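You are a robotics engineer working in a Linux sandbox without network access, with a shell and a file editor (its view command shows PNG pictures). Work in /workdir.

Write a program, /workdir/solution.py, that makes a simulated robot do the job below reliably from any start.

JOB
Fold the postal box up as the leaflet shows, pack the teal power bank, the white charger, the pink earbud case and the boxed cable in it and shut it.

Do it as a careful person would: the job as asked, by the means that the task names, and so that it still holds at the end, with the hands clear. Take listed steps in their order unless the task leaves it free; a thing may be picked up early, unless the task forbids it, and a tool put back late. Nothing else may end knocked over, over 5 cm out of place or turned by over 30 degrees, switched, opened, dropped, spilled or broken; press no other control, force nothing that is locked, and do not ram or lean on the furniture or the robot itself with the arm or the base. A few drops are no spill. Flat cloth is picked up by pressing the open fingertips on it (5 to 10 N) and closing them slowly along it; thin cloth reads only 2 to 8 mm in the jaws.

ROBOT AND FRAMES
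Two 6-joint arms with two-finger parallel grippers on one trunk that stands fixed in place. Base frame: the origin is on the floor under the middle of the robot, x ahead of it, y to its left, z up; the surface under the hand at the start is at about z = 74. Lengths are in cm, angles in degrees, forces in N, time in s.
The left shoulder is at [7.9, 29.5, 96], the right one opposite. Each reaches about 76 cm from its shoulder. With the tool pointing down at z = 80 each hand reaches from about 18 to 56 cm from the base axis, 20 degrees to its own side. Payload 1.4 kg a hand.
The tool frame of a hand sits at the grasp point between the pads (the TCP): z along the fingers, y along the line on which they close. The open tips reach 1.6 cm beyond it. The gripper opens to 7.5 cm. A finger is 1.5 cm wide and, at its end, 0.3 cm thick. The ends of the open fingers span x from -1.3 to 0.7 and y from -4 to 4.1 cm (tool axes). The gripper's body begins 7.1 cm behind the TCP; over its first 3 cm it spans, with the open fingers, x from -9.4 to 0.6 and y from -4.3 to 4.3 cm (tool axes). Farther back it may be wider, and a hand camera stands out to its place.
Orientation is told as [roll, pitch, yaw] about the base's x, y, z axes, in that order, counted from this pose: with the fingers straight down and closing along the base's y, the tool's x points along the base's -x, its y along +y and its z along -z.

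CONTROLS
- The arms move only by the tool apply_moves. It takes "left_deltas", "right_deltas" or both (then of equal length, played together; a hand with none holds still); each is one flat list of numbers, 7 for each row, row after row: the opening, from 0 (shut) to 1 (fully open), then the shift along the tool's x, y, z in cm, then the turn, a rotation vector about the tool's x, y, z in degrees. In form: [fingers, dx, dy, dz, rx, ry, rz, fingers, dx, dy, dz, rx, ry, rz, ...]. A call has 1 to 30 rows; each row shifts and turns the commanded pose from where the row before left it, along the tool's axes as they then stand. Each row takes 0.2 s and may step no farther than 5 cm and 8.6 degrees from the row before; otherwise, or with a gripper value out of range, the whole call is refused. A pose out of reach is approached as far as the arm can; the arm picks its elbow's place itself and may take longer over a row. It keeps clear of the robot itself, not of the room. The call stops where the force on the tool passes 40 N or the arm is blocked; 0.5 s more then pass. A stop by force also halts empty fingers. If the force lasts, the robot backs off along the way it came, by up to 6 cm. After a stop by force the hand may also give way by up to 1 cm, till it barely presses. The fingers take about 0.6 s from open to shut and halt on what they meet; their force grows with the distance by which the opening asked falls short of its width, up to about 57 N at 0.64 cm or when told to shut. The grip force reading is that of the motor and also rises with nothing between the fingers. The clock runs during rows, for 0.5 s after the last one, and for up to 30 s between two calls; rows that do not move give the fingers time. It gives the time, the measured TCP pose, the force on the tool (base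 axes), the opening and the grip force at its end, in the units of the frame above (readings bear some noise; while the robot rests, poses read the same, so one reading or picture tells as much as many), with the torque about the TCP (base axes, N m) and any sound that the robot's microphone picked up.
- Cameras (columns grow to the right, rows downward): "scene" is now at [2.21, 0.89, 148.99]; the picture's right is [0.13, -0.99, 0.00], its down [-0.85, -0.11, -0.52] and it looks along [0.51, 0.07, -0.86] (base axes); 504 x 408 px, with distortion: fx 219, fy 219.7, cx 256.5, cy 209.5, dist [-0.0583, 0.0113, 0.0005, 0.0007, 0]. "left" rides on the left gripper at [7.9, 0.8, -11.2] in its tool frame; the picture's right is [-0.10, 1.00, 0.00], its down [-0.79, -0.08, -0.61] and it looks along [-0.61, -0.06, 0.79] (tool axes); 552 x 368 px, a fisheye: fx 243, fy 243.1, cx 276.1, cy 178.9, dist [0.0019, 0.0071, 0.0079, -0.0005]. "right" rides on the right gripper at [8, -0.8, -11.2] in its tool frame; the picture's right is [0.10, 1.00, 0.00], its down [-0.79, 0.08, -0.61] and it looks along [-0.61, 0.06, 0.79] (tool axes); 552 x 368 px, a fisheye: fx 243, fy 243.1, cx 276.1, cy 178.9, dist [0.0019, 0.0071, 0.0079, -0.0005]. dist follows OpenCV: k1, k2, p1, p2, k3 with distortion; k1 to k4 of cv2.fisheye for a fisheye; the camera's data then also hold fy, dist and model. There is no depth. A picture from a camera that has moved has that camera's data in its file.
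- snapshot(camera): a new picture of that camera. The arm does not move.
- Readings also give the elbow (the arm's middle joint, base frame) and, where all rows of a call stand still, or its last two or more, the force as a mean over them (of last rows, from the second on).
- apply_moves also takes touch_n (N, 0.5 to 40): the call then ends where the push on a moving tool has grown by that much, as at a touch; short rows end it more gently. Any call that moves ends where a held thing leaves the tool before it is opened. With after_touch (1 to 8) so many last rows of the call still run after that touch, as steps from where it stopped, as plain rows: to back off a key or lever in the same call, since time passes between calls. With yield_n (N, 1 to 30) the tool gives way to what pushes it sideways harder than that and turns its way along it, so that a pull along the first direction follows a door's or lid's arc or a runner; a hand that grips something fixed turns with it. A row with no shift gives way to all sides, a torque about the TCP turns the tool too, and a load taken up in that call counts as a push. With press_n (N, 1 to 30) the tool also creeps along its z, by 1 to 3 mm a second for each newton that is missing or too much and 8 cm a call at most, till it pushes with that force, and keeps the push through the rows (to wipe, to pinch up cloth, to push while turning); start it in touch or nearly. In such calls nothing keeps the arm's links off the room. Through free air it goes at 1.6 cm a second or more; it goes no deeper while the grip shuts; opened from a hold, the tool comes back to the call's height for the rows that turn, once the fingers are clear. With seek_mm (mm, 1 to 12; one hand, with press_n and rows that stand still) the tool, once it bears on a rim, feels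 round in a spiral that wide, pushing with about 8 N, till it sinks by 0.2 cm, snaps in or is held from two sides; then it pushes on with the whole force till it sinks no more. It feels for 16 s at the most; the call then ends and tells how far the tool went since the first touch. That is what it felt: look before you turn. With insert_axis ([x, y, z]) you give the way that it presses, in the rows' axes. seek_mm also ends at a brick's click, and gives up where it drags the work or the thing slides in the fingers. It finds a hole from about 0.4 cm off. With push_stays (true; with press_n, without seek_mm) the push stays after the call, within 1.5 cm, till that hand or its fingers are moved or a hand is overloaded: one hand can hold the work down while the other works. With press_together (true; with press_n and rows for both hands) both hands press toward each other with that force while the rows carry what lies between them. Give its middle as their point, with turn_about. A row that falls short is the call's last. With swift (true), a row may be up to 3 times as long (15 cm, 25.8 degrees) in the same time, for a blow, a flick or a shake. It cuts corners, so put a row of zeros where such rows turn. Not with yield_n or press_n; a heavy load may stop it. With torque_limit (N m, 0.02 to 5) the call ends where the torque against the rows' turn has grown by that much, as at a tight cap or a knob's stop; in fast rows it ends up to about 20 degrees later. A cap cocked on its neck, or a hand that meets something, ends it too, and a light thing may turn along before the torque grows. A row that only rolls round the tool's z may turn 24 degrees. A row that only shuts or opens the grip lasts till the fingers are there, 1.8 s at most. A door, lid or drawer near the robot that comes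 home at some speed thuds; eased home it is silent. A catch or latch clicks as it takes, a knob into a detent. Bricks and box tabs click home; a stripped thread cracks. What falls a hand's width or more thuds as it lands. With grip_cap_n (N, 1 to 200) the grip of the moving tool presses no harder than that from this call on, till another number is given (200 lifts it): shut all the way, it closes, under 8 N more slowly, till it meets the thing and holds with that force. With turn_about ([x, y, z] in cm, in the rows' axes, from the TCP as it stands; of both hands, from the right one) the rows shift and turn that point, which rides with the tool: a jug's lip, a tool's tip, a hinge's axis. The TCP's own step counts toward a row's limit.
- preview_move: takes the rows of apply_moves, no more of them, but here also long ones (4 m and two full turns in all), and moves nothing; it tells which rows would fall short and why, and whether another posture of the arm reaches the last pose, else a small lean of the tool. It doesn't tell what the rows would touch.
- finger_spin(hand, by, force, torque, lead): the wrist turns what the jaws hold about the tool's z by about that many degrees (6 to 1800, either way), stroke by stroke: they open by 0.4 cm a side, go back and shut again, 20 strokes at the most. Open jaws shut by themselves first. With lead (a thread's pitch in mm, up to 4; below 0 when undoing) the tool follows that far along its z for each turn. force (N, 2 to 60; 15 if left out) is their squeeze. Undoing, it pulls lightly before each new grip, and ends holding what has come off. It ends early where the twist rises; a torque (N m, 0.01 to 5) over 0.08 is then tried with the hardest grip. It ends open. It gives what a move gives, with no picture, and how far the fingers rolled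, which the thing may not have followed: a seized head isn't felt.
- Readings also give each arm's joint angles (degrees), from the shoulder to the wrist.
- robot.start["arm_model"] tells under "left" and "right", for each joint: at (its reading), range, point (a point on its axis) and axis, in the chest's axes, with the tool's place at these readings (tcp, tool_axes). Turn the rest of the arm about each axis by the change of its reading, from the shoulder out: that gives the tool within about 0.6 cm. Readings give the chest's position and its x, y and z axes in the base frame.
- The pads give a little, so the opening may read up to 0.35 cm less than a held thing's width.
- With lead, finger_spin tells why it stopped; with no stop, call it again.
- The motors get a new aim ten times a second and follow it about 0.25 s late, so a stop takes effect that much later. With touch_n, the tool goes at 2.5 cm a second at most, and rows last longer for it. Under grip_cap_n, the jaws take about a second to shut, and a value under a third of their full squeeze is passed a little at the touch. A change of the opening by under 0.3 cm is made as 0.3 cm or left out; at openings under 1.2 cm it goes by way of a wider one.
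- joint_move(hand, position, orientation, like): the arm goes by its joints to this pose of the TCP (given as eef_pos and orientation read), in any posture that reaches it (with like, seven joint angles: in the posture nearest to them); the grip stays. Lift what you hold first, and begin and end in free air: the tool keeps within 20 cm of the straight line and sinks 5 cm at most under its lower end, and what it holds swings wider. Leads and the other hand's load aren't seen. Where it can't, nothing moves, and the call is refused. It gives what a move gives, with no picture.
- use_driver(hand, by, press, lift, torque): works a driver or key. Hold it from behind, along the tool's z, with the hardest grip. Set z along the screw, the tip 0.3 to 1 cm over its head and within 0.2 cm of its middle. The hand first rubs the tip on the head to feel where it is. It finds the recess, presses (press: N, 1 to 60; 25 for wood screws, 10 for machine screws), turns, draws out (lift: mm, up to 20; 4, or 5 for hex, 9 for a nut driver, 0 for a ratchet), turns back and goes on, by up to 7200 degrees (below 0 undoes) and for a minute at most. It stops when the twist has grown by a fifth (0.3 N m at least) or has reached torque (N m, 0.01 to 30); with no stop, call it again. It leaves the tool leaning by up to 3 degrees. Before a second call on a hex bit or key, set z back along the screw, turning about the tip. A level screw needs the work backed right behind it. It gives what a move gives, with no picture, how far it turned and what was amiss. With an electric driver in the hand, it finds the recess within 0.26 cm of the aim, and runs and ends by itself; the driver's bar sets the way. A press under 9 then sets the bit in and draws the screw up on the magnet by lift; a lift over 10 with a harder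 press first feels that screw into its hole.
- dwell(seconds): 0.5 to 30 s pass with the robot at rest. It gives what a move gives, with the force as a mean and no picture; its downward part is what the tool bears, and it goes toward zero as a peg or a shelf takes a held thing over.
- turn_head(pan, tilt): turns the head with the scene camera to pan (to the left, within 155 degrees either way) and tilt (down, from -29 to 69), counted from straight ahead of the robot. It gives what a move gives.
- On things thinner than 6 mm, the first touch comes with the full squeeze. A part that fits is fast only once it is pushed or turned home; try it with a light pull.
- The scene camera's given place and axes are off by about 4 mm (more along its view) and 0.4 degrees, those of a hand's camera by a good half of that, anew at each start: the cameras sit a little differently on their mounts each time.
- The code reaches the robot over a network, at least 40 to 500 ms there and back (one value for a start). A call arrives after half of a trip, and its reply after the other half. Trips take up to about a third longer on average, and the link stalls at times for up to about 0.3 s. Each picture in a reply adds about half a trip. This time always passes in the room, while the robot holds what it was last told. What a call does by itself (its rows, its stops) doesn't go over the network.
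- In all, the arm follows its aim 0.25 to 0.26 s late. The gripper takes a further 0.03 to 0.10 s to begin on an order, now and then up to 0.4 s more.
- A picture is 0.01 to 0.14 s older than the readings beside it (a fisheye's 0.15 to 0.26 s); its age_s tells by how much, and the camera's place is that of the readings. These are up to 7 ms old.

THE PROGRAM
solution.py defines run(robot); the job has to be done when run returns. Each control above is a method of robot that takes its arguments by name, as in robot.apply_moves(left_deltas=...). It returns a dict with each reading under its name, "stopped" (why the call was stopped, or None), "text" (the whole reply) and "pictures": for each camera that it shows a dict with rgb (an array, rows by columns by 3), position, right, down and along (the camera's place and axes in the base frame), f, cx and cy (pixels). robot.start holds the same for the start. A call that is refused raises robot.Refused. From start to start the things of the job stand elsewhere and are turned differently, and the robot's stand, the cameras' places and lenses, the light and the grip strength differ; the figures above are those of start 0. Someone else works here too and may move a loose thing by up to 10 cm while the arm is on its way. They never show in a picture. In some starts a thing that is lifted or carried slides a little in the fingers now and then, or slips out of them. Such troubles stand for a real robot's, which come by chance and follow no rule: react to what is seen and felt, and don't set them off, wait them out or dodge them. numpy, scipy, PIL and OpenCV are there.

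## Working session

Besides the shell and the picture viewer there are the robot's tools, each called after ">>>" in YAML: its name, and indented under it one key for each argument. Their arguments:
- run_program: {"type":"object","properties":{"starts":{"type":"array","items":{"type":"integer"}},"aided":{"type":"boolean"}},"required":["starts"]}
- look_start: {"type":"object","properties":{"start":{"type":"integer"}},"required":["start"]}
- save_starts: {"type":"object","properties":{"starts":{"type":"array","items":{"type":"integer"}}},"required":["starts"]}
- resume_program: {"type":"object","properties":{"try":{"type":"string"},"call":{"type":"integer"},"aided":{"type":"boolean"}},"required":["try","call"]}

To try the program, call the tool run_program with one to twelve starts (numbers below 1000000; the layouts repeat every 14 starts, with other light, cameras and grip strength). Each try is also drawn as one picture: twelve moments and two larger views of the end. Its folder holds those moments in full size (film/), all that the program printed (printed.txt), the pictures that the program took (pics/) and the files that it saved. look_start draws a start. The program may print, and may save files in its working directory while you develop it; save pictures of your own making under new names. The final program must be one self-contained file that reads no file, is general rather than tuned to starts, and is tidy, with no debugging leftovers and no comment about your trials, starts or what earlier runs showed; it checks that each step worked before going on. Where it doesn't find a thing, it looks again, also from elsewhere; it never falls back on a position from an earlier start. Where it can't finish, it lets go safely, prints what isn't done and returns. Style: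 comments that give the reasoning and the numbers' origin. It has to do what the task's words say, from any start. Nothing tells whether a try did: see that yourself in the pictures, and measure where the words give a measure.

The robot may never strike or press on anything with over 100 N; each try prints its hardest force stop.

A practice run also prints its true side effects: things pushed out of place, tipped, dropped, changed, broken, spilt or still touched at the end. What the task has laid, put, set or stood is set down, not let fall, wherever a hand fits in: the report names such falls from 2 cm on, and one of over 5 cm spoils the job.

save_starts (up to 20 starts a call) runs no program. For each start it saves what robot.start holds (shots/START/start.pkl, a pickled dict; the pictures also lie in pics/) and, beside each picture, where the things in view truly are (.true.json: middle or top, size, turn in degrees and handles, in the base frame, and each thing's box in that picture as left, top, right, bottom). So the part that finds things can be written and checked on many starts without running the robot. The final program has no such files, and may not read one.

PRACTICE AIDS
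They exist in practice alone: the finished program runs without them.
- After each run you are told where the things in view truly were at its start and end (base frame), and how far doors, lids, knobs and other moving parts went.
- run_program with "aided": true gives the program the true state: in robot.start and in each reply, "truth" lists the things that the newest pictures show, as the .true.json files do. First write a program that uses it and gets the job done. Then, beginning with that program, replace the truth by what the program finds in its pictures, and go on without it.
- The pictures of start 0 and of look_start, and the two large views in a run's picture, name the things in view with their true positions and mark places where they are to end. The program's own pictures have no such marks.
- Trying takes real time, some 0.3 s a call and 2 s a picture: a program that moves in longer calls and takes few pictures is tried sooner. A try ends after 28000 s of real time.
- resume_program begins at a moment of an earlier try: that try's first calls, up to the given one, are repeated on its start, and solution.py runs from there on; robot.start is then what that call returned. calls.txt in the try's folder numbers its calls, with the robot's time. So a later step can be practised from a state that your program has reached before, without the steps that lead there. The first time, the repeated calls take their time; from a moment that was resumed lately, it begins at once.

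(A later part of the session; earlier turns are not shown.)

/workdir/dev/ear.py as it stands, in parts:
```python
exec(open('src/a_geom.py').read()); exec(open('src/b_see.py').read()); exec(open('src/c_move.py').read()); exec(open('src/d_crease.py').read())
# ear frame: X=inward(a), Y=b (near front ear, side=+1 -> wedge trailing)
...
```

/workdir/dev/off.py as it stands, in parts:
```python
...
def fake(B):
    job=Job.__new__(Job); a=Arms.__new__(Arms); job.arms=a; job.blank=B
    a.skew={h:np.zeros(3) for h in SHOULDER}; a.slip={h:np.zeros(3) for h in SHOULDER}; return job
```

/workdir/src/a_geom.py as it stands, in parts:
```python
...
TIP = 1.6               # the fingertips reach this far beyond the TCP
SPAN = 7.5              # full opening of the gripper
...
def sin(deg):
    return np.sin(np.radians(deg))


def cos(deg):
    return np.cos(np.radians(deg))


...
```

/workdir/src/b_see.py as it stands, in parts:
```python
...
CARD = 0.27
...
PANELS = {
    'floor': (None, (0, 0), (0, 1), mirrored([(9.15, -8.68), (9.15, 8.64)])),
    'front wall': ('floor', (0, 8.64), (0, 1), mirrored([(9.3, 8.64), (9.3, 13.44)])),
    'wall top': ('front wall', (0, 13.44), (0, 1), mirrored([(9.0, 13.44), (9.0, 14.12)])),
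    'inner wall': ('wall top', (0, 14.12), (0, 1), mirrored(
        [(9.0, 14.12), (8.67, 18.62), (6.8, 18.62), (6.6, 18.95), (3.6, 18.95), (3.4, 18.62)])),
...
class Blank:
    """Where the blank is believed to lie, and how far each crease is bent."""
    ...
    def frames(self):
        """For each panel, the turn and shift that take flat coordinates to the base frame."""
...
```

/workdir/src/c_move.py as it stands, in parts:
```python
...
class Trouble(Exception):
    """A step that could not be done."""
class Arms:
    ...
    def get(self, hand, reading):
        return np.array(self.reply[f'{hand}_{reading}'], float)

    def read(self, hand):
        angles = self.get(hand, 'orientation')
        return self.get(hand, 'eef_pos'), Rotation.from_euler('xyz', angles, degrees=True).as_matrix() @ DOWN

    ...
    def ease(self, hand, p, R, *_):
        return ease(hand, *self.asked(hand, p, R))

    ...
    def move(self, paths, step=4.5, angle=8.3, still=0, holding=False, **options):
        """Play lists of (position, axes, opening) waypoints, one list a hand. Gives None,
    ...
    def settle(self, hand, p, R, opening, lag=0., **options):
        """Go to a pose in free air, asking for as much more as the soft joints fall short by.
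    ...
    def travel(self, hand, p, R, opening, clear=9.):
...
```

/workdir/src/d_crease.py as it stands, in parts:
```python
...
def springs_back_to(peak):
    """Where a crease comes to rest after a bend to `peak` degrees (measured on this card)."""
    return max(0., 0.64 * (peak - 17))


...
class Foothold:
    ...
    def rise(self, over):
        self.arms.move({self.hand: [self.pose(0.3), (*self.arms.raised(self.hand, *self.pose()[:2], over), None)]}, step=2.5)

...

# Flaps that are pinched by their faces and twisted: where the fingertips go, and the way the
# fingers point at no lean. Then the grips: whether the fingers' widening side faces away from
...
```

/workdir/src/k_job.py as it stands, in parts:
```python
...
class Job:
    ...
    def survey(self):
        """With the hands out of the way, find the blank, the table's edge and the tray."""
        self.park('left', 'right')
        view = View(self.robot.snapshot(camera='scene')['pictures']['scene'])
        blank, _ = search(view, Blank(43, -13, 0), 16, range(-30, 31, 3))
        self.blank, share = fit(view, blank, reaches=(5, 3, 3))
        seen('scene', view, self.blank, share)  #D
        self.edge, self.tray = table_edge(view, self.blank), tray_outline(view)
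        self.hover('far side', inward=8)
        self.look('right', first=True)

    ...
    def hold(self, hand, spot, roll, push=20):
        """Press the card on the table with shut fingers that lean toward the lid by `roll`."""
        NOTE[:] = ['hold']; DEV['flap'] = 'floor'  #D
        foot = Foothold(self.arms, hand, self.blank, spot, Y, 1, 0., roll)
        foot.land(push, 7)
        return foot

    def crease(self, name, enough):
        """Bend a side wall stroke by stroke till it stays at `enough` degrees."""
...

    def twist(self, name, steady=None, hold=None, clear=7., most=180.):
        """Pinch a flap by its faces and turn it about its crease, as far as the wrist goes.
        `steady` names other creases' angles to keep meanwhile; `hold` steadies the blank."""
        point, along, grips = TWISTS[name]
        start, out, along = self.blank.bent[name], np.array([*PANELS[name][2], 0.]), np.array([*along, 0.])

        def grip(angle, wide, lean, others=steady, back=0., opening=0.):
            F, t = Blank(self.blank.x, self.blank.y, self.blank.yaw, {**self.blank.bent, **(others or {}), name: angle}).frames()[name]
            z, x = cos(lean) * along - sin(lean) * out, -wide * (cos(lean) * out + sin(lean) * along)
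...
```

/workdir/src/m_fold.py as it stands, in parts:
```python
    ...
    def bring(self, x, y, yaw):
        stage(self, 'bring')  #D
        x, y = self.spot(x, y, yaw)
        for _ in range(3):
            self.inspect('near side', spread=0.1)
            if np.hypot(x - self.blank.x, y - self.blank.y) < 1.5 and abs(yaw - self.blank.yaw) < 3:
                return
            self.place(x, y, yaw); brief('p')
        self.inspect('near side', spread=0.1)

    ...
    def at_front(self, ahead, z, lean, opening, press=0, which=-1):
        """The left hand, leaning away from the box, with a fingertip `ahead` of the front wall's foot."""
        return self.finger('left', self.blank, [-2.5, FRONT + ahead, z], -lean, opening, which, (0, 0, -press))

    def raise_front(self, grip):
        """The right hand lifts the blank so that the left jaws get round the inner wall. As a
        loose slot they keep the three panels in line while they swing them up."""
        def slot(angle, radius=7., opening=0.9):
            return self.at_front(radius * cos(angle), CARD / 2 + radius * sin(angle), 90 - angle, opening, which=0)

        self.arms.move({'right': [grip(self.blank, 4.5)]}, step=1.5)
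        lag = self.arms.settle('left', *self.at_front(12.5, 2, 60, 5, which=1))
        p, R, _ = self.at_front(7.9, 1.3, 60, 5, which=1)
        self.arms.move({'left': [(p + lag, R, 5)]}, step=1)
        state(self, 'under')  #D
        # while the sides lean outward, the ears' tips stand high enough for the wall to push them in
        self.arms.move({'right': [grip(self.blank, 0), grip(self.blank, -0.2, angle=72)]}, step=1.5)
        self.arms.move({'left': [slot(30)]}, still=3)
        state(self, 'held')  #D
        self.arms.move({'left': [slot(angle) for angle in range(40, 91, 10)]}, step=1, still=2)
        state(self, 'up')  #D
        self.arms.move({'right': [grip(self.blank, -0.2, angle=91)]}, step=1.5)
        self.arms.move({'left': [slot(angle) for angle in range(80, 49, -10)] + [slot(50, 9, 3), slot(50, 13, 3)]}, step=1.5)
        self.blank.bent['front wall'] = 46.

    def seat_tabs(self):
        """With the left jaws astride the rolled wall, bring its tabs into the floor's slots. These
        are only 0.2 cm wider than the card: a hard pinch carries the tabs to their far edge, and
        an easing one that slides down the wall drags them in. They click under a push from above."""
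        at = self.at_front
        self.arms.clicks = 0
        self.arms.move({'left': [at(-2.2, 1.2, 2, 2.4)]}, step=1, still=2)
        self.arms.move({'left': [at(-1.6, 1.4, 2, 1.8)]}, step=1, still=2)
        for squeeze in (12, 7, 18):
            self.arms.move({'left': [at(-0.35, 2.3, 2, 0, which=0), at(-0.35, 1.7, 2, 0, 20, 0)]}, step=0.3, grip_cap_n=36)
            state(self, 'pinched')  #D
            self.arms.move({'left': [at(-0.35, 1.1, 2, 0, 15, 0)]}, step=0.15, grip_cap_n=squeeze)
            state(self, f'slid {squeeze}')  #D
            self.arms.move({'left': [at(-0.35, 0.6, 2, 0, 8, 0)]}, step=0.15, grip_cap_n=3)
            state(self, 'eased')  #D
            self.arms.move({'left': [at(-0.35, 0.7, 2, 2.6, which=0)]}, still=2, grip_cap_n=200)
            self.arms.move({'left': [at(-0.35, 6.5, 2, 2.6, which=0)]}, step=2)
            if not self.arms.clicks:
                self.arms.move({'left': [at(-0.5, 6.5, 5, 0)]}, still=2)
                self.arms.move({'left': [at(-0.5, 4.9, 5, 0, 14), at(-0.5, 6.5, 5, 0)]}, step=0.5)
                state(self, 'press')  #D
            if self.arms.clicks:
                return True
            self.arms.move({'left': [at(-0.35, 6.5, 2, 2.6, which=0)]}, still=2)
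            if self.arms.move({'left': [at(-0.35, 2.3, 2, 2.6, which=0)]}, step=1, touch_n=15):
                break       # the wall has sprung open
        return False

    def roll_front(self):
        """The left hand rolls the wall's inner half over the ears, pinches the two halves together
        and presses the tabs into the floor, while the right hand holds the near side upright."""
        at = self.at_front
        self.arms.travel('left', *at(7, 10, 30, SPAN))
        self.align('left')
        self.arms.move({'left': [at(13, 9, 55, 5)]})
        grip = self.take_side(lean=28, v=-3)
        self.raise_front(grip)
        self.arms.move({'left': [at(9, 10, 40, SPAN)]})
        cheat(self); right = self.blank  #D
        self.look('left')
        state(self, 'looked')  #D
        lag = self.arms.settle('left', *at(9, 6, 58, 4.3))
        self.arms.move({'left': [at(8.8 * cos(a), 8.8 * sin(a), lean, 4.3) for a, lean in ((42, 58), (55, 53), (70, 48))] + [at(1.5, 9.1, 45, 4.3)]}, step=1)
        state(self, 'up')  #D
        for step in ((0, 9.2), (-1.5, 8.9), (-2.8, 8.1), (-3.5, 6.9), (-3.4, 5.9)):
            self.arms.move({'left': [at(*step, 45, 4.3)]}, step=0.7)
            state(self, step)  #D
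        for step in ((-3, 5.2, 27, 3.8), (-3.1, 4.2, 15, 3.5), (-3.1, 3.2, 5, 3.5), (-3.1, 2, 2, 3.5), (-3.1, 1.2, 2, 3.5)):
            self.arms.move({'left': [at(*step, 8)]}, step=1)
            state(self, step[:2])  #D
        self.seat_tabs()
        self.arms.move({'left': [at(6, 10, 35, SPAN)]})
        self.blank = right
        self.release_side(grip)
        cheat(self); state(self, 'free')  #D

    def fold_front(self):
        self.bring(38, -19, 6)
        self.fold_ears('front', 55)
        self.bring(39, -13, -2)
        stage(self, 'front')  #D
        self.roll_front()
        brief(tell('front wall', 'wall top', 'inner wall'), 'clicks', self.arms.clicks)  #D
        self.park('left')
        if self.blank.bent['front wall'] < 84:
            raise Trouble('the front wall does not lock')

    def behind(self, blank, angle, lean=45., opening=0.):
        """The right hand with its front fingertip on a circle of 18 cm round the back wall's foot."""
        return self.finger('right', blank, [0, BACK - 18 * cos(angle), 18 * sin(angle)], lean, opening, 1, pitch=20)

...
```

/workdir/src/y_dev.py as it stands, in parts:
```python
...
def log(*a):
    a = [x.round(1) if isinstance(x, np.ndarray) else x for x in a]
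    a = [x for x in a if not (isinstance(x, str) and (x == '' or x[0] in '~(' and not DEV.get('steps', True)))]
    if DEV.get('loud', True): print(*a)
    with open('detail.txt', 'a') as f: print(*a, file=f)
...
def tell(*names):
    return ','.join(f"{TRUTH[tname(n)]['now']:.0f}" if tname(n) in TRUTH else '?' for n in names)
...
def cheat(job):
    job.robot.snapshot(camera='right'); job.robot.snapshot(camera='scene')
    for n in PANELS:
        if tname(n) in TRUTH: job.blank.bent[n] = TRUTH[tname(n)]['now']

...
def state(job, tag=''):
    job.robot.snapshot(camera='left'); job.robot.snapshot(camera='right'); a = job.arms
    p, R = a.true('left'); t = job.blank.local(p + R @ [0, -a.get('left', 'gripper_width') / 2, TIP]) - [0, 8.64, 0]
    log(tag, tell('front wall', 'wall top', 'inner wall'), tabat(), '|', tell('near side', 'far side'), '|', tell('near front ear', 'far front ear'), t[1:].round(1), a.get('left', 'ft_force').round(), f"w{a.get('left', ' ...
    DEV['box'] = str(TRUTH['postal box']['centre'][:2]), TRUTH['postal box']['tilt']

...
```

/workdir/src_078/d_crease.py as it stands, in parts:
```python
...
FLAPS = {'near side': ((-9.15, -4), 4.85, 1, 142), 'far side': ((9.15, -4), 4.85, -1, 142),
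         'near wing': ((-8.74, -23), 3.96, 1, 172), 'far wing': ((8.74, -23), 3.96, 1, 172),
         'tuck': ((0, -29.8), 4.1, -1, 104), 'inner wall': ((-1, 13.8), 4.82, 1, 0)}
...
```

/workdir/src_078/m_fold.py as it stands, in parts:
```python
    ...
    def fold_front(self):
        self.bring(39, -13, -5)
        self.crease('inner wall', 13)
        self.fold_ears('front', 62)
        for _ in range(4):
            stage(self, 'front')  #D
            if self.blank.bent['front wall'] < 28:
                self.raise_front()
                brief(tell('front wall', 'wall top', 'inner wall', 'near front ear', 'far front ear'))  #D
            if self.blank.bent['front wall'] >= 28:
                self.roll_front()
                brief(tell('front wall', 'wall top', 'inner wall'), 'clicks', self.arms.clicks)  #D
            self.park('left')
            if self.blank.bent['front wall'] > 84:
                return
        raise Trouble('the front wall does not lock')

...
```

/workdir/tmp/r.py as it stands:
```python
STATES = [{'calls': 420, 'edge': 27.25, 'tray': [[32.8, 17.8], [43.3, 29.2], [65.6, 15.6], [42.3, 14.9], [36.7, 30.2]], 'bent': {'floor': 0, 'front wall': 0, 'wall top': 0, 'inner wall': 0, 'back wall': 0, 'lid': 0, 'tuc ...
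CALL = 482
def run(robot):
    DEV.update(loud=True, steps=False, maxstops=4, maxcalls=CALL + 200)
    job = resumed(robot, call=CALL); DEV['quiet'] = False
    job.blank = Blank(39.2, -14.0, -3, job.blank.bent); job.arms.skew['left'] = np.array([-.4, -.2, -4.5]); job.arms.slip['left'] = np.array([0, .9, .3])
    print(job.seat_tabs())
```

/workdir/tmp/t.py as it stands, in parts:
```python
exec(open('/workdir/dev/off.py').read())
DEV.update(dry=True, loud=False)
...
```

```bash
cd /workdir && python - <<'E'
s=open('src/m_fold.py').read()
a=s.index("    def seat_tabs(self):"); b=s.index("    def roll_front(self):")
s=s[:a]+'''    def seat_tabs(self):
        """With the left jaws astride the rolled wall, bring its tabs into the floor's slots. A pinch
        carries them there; they drop in as the jaws let go while bearing down, and click under
        a push from above. Gives whether they did."""
        at = self.at_front
        self.arms.clicks = 0
        self.arms.move({'left': [at(-2.2, 1.2, 2, 2.4)]}, step=1, still=2)
        self.arms.move({'left': [at(-1.6, 1.4, 2, 1.8)]}, step=1, still=2)
        for opening in (0.5, 0.65, 0.3):
            self.arms.move({'left': [at(-0.35, 1.9, 2, opening, which=0), at(-0.35, 1, 2, opening, 16, 0)]}, step=0.3)
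            state(self, 'pinched')  #D
            self.arms.move({'left': [at(-0.35, 0.9, 2, 2.6, 10, 0)]}, still=2)
            self.arms.move({'left': [at(-0.35, 6.5, 2, 2.6, which=0)]}, step=2)
            state(self, 'let go')  #D
            if not self.arms.clicks:
                self.arms.move({'left': [at(-0.5, 6.5, 5, 0)]}, still=2)
                self.arms.move({'left': [at(-0.5, 4.9, 5, 0, 14), at(-0.5, 6.5, 5, 0)]}, step=0.5)
                state(self, 'press')  #D
            if self.arms.clicks:
                return True
            self.arms.move({'left': [at(-0.35, 6.5, 2, 2.6, which=0)]}, still=2)
            if self.arms.move({'left': [at(-0.35, 2, 2, 2.6, which=0)]}, step=1, touch_n=15):
                break       # the wall has sprung open
        return False

'''+s[b:]
open('src/m_fold.py','w').write(s)

s=open('src/d_crease.py').read()
a=s.index("# Flaps that are pinched by their faces")
s=s[:a]+'''# Flaps that are pinched by their faces: where the fingertips go, the way the fingers point at
# no lean, and the flap's length. Then the grips to choose from: whether the fingers' widening
# side faces away from the crease (1) or toward it (-1), and their lean toward the crease.
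PINCHES = {'tuck': ((0, -31.7), (1, 0), 4.1, [(wide, lean) for wide in (1, -1) for lean in range(50, 131, 20)])}
for _end, _s in (('near', -1), ('far', 1)):
    for _which, _v in (('front', 1), ('back', -1)):
        PINCHES[f'{_end} {_which} ear'] = ((_s * 12.05, _v * 12.6), (-_s, 0), 5.9,
                                           [(1, -20), (1, -10), (1, 0), (1, 10), (-1, 0), (-1, 10), (-1, 20)])
    PINCHES[_end + ' wing'] = ((_s * 11.5, -26.2), (0, 1), 3.96, [(1, 0), (1, 10), (1, 20), (1, 30), (1, 40), (-1, 30), (-1, 40)])
'''
open('src/d_crease.py','w').write(s)

s=open('src/k_job.py').read()
a=s.index("    def twist(self")
s=s[:a]+'''    def on_flap(self, name, angle, wide, lean, opening=0., back=0., across=0., above=0., others=None):
        """The right hand with its jaws on the faces of a flap that is bent by `angle`. It may be
        drawn `back`, moved `across` toward the crease, or held `above` the flap's inner face."""
        point, along = (np.array([*part, 0.]) for part in PINCHES[name][:2])
        out, blank = np.array([*PANELS[name][2], 0.]), self.blank
        F, t = Blank(blank.x, blank.y, blank.yaw, {**blank.bent, **(others or {}), name: angle}).frames()[name]
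        z, x = cos(lean) * along - sin(lean) * out, -wide * (cos(lean) * out + sin(lean) * along)
        return F @ (point + (CARD / 2 + above) * Z - across * out - (TIP + back) * z) + t, F @ np.c_[x, np.cross(z, x), z], opening

    def twist(self, name, most, steady=None, hold=None, clear=7.):
        """Pinch a flap and turn it about its crease by `most` degrees, or as far as the wrist goes.
        `steady` names other creases' angles to keep meanwhile; `hold` steadies the blank."""
        start = self.blank.bent[name]

        def range_of(way):
            angles = np.linspace(start, most, 14)
            room = np.minimum.accumulate([self.arms.ease('right', *self.on_flap(name, start, *way, back=4))]
                                         + [self.arms.ease('right', *self.on_flap(name, a, *way, others=steady)) for a in angles])[1:]
            return max(zip(angles + np.minimum(room, 15) / 3 - 1000 * (room < 5), angles)) + (way,)

        score, peak, way = max(map(range_of, PINCHES[name][3]))
        log(name, f'{start:.0f} to {peak:.0f}', way, round(score - peak))  #D
        if DEV.get('dry'): return round(peak), way, round(score - peak)  #D
        if score < start + 20:
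            raise Trouble(f'the {name} is out of reach')
        wide = 3.5 if 'ear' in name else 5.5
        self.arms.travel('right', *self.on_flap(name, start, *way, wide, 4), clear=clear)
        foot = hold and hold()
        lag = self.arms.settle('right', *self.on_flap(name, start, *way, wide, 3))
        p, R, _ = self.on_flap(name, start, *way)
        self.arms.move({'right': [(p + lag, R, wide)]}, step=1.5)
        self.arms.move({'right': [(p + lag, R, 0)]}, still=3)
        self.arms.move({'right': [self.on_flap(name, a, *way, others=steady) for a in np.arange(peak, start, -8)[::-1]]}, still=3)
        if DEV.get('peaks'): cheat(self); log('  peak', tell(name, PANELS[name][0]), self.arms.get('right', 'ft_force').round())  #D
        rest = self.blank.bent[name] = max(start, springs_back_to(peak))
        self.arms.move({'right': [self.on_flap(name, a, *way, others=steady) for a in np.arange(rest, peak, 8)[::-1]]})
        self.arms.move({'right': [self.on_flap(name, rest, *way, 3.5)]}, still=2)
        self.arms.move({'right': [self.on_flap(name, rest, *way, 3.5, 5)]}, step=2.5)
        if foot:
            foot.rise(7)

    def hem(self, name, gap, clear=7.):
        """Fold a standing flap back on its neighbour. One finger slides along behind that panel
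        while the other pushes the flap over; then the jaws close on both, down to `gap`."""
        point, _, length, grips = PINCHES[name]
        radius = (np.array(point) - PANELS[name][1]) @ PANELS[name][2]

        def at(way, beyond, opening, back=0.):
            return self.on_flap(name, 0, *way, opening, back, radius - beyond, opening / 2 - 0.7 * min(1, opening / 2))

        wide = 0.55 * length + 0.7
        steps = [(0.6 * length + 1, wide, 3.5), (0.6 * length + 1, wide), (-0.3 * length, wide), (-0.6 * length, 0.75 * wide),
                 (-0.6 * length, gap), (-0.6 * length, SPAN), (-0.6 * length, SPAN, 5)]
        room, way = max((min(15, *(self.arms.ease('right', *at(way, *step)) for step in steps)) + 10 * way[0] - abs(way[1]) / 10, way) for way in grips)
        log('hem', name, way, round(room))  #D
        if DEV.get('dry'): return way, round(min(self.arms.ease('right', *at(way, *step)) for step in steps))  #D
        self.arms.travel('right', *at(way, *steps[0]), clear=clear)
        lag = self.arms.settle('right', *at(way, *steps[0]))
        for step in steps[1:]:
            p, R, opening = at(way, *step)
            self.arms.move({'right': [(p + lag, R, opening)]}, step=1.2, still=2 * (step[1] in (gap, SPAN)))
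            if DEV.get('peaks'): cheat(self); log('  ', np.round(step, 1), tell(name, PANELS[name][0], 'back wall'), self.arms.get('right', 'ft_force').round(), self.arms.get('right', 'gripper_width'))  #D
        self.blank.bent[name] = 95.
'''
open('src/k_job.py','w').write(s)
E
cat > tmp/o.py <<'E'
exec(open('/workdir/dev/off.py').read())
DEV.update(dry=True, loud=False)
import os; os.chdir('/tmp')
bent=dict.fromkeys(PANELS,0.); bent.update({'near side':90,'far side':90,'front wall':90,'wall top':85,'inner wall':95,'near front ear':90,'far front ear':90})
for bx in [(x,y,w) for x in (37,40) for y in (-7,-12) for w in (0,-10,-20,-30)]:
    B=Blank(*bx,bent); job=fake(B)
    L=job.at_front(-.35,2.5,0,0,which=0)
    out=[round(ease('left',*L[:2]))]
    for n in ('near back ear','far back ear'): out+=[job.twist(n,118),job.hem(n,1)]
    B.bent['back wall']=48
    for n in ('near wing','far wing'): out+=[job.twist(n,125),job.hem(n,1)]
    out+=[job.twist('tuck',100)]
    print(bx,*[str(o).replace(' ','') for o in out])
E
python tmp/o.py
```

```text
(37, -7, 0) 40 (118,(1,10),5) ((1,10),2) (118,(-1,20),5) ((1,10),12) (125,(-1,30),4) ((-1,30),22) (125,(1,10),-1005) ((1,0),-6) (100,(1,70),5)
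(37, -7, -10) 37 (64,(-1,0),4) ((-1,0),41) (118,(-1,20),5) ((1,10),2) (115,(-1,30),2) ((-1,30),11) (106,(1,0),5) ((1,0),15) (100,(1,50),5)
(37, -7, -20) 34 (82,(-1,0),3) ((-1,0),41) (118,(-1,20),5) ((-1,0),33) (125,(1,40),-999) ((1,40),-8) (125,(1,10),4) ((1,0),27) (100,(1,50),4)
(37, -7, -30) 31 (100,(-1,0),2) ((-1,0),40) (118,(-1,20),5) ((-1,0),34) (125,(1,40),5) ((1,40),4) (125,(1,10),5) ((1,0),35) (85,(1,50),3)
(37, -12, 0) 33 (118,(1,10),5) ((1,10),13) (118,(-1,20),5) ((1,0),15) (125,(-1,30),4) ((-1,30),25) (125,(1,10),-1008) ((1,0),-7) (100,(1,70),5)
(37, -12, -10) 30 (118,(1,10),5) ((1,10),-3) (118,(-1,20),5) ((1,10),10) (125,(-1,30),4) ((-1,30),19) (125,(1,0),-1006) ((1,0),5) (100,(1,70),5)
(37, -12, -20) 26 (73,(-1,0),3) ((-1,0),35) (118,(-1,20),5) ((1,10),0) (115,(-1,30),2) ((-1,30),6) (106,(1,0),4) ((1,0),18) (100,(1,50),5)
(37, -12, -30) 21 (91,(-1,0),2) ((-1,0),36) (118,(-1,20),5) ((-1,0),37) (125,(1,40),3) ((1,40),-1) (125,(1,10),5) ((1,0),26) (100,(1,50),3)
(40, -7, 0) 35 (118,(1,10),5) ((1,10),4) (118,(-1,20),5) ((1,10),13) (125,(-1,30),3) ((-1,30),25) (125,(1,0),-1006) ((1,0),-9) (100,(1,70),5)
(40, -7, -10) 32 (118,(1,10),2) ((-1,0),39) (118,(-1,20),5) ((1,10),3) (115,(-1,30),2) ((-1,30),12) (106,(1,0),3) ((1,0),10) (100,(1,50),5)
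(40, -7, -20) 29 (82,(-1,0),2) ((-1,0),39) (118,(-1,20),5) ((-1,0),28) (125,(1,40),-1001) ((1,30),-8) (125,(1,10),2) ((1,0),26) (100,(1,50),5)
(40, -7, -30) 24 (91,(-1,0),3) ((-1,0),37) (118,(-1,20),5) ((-1,0),30) (125,(1,40),4) ((1,10),-1) (125,(1,10),5) ((1,0),37) (92,(1,50),2)
(40, -12, 0) 28 (118,(1,10),5) ((1,10),15) (118,(-1,20),5) ((1,0),16) (125,(-1,30),4) ((-1,30),32) (125,(1,0),-1009) ((1,0),-18) (100,(1,70),5)
(40, -12, -10) 23 (118,(1,10),5) ((1,10),0) (118,(-1,20),5) ((1,10),10) (125,(-1,30),3) ((-1,30),20) (125,(1,0),-1006) ((1,0),-2) (100,(1,70),5)
(40, -12, -20) 18 (73,(-1,0),2) ((-1,0),41) (118,(-1,20),5) ((1,10),1) (106,(-1,30),3) ((-1,30),10) (106,(1,0),5) ((1,0),16) (100,(1,50),5)
(40, -12, -30) -1 (82,(-1,0),4) ((-1,0),41) (118,(-1,20),5) ((-1,0),33) (125,(1,40),-999) ((1,40),-6) (125,(1,10),4) ((1,0),28) (100,(1,50),3)
```

```bash
cd /workdir && ls && wc -l src/*.py && cat mk.sh rs.sh && cat src/a_geom.py
```

```text
__pycache__
dev
mk.sh
pics
rs.sh
runs
shots
solution.py
src
src_078
start0
tmp
  107 src/a_geom.py
  316 src/b_see.py
  164 src/c_move.py
  205 src/d_crease.py
  222 src/k_job.py
  197 src/m_fold.py
   61 src/p_pack.py
   20 src/t_run.py
  133 src/y_dev.py
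 1425 total
#!/bin/bash
# mk.sh experiment.py : builds solution.py from the parts and an experiment
cd /workdir; cat src/[a-x]_*.py src/y_dev.py $1 > solution.py; python -m py_compile solution.py
#!/bin/bash
# rs.sh runs/NNN_startS call : builds solution.py from tmp/e.py with the saved state of that try
cd /workdir; python - "$1" "$2" <<'P'
import sys,json
S=[json.loads(l) for l in open(sys.argv[1]+'/states.txt')]; c=int(sys.argv[2])
S=[d for d in S if d['calls']<=c][-1:]
open('tmp/r.py','w').write(f'STATES = {S}\nCALL = {c}\n'+open('tmp/e.py').read())
P
./mk.sh tmp/r.py
import re

import cv2
import numpy as np
from scipy import ndimage
from scipy.spatial import distance
from scipy.spatial.transform import Rotation

# ---------------------------------------------------------------- geometry

X, Y, Z = np.eye(3)
TABLE = 74.0            # height of the work surface, as the task gives it
TIP = 1.6               # the fingertips reach this far beyond the TCP
SPAN = 7.5              # full opening of the gripper
DOWN = np.diag([-1., 1., -1.])      # tool axes at orientation [0, 0, 0]
SHOULDER = {'left': np.array([6., 30., 96.]), 'right': np.array([6., -30., 96.])}


def sin(deg):
    return np.sin(np.radians(deg))


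def cos(deg):
    return np.cos(np.radians(deg))


def unit(v):
    return v / np.maximum(np.linalg.norm(v, axis=-1, keepdims=True), 1e-9)


def turn(vector):
    """Rotation matrix of a rotation vector given in degrees."""
    return Rotation.from_rotvec(vector, degrees=True).as_matrix()


def turn_of(matrix):
    return Rotation.from_matrix(matrix).as_rotvec(degrees=True)


def wrist(hand, p, R):
    """The wrist's centre, from the first joint's axis (lengths from arm_model)."""
    return p - 16.63 * R[:, 2] - 4.4 * R[:, 0] - SHOULDER[hand]


def joints(hand, p, R):
    """Joint angles for a tool pose, the reach that the arm has left (cm), and each joint's
    line as a point and an axis."""
    side = 1 if hand == 'right' else -1
    w, z = wrist(hand, p, R), R[:, 2]
    out = unit(w * [1, 1, 0])
    across = np.cross(Z, out)
    pitch = np.degrees(np.arctan2(z @ out, z[2])) % 360
    sway = np.degrees(np.arcsin(np.clip(z @ across, -1, 1)))
    x, h = w @ out - 2 - 7.38 * sin(pitch), w[2] - 7.38 * cos(pitch)
    upper, fore, far = 26.4, 25.22, np.hypot(x, h)
    bend = np.degrees(np.arccos(np.clip((far**2 - upper**2 - fore**2) / (2 * upper * fore), -1, 1)))
    lift = np.degrees(np.arctan2(x, h) - np.arctan2(fore * sin(bend), upper + fore * cos(bend)))
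    front = cos(pitch) * out - sin(pitch) * Z
    roll = np.degrees(np.arctan2(front @ R[:, 1], front @ R[:, 0]))
    angles = [side * np.degrees(np.arctan2(w[1], w[0])), lift, bend + 13.75,
              pitch - lift - bend - 13.75, 90 - side * sway, -side * roll]
    points = [0 * Z, 2 * out, (2 + upper * sin(lift)) * out + upper * cos(lift) * Z, (2 + x) * out + h * Z, w, w]
    return np.array(angles), upper + fore - far, (SHOULDER[hand] + points, np.array([Z, across, across, across, front, z]))


def pushing(hand, p, R, point, force):
    """The pose to ask for so that the soft arm stays at (p, R) while its `point` exerts `force`."""
    points, axes = joints(hand, p, R)[2]
    torques = np.sum(axes * np.cross(point - points, force), axis=1) / 100
    # degrees per N m, from the lag of the readings behind the command under load
    spins = axes * (torques * [0.16, 0.14, 0.17, 1.9, 1.9, 1.9])[:, None]
    return p + np.radians(np.cross(spins, p - points).sum(axis=0)), turn(spins.sum(axis=0)) @ R


def ease(hand, p, R):
    """Degrees between a pose and the nearest joint limit; negative if out of reach."""
    q, spare, _ = joints(hand, p, R)
    if spare <= 0:
        return 5 * spare
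    return min(np.min(q - [-148, -88, 14, -88, 2, -118]), np.min([173, 118, 175, 88, 178, 118] - q))


# Points on the outside of a shut hand, in its own frame: the wedge of the fingers, the
# corners of the gripper's body and the camera.
HAND = np.array([(x, s * (0.3 + 0.22 * d), TIP - d) for d in (1.5, 3, 4.5, 6.5) for x in (0.7, -0.8 - d) for s in (1, -1)]
                + [(x, y, -7.1) for x in (0.6, -9.4) for y in (4.3, -4.3)] + [(10, 0, -9.5), (7, 0, -9)])

# Balls that stand for an arm where the robot keeps the two apart, fitted to preview_move's
# answers: link (0 forearm, 1 wrist, 2 hand), centre in that link's axes, radius.
BALLS = np.array([(0, -2.8, 5.6, 2, 1.9), (0, -8, 0, 4, 3.5), (0, 1.7, 0, -1.1, 4.7), (1, -5.4, 0, -3.1, 3.2),
                  (1, 0.4, 0, 6.7, 3.4), (1, -1.9, 0, -0.4, 3.6), (2, -4.7, 0, -15.1, 3.3), (2, -8, 0, -9.6, 2.6),
                  (2, -6.7, 5.3, -9, 1.2), (2, -6.7, -5.3, -9, 1.2), (2, -2.6, 0, -6.3, 2.8), (2, 0, 0, 0.5, 1.3),
                  (2, 8.5, 0, -12, 2), (2, 3.9, 0, -12, 1.2)])


def balls(hand, p, R):
    points, axes = joints(hand, p, R)[2]
    links = [(points[k], np.c_[a, axes[1], np.cross(a, axes[1])])
             for k in (3, 4) for a in [unit(points[k] - points[k - 1])]] + [(p, R)]
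    return np.array([links[int(b[0])][0] + links[int(b[0])][1] @ b[1:4] for b in BALLS])


def gap(one, other):
    """Room (cm) between two arms, each given by its balls; `other` may hold many poses."""
    return np.min(np.linalg.norm(one[:, None] - other[..., None, :, :], axis=-1) - BALLS[:, 4] - BALLS[:, 4:])
```

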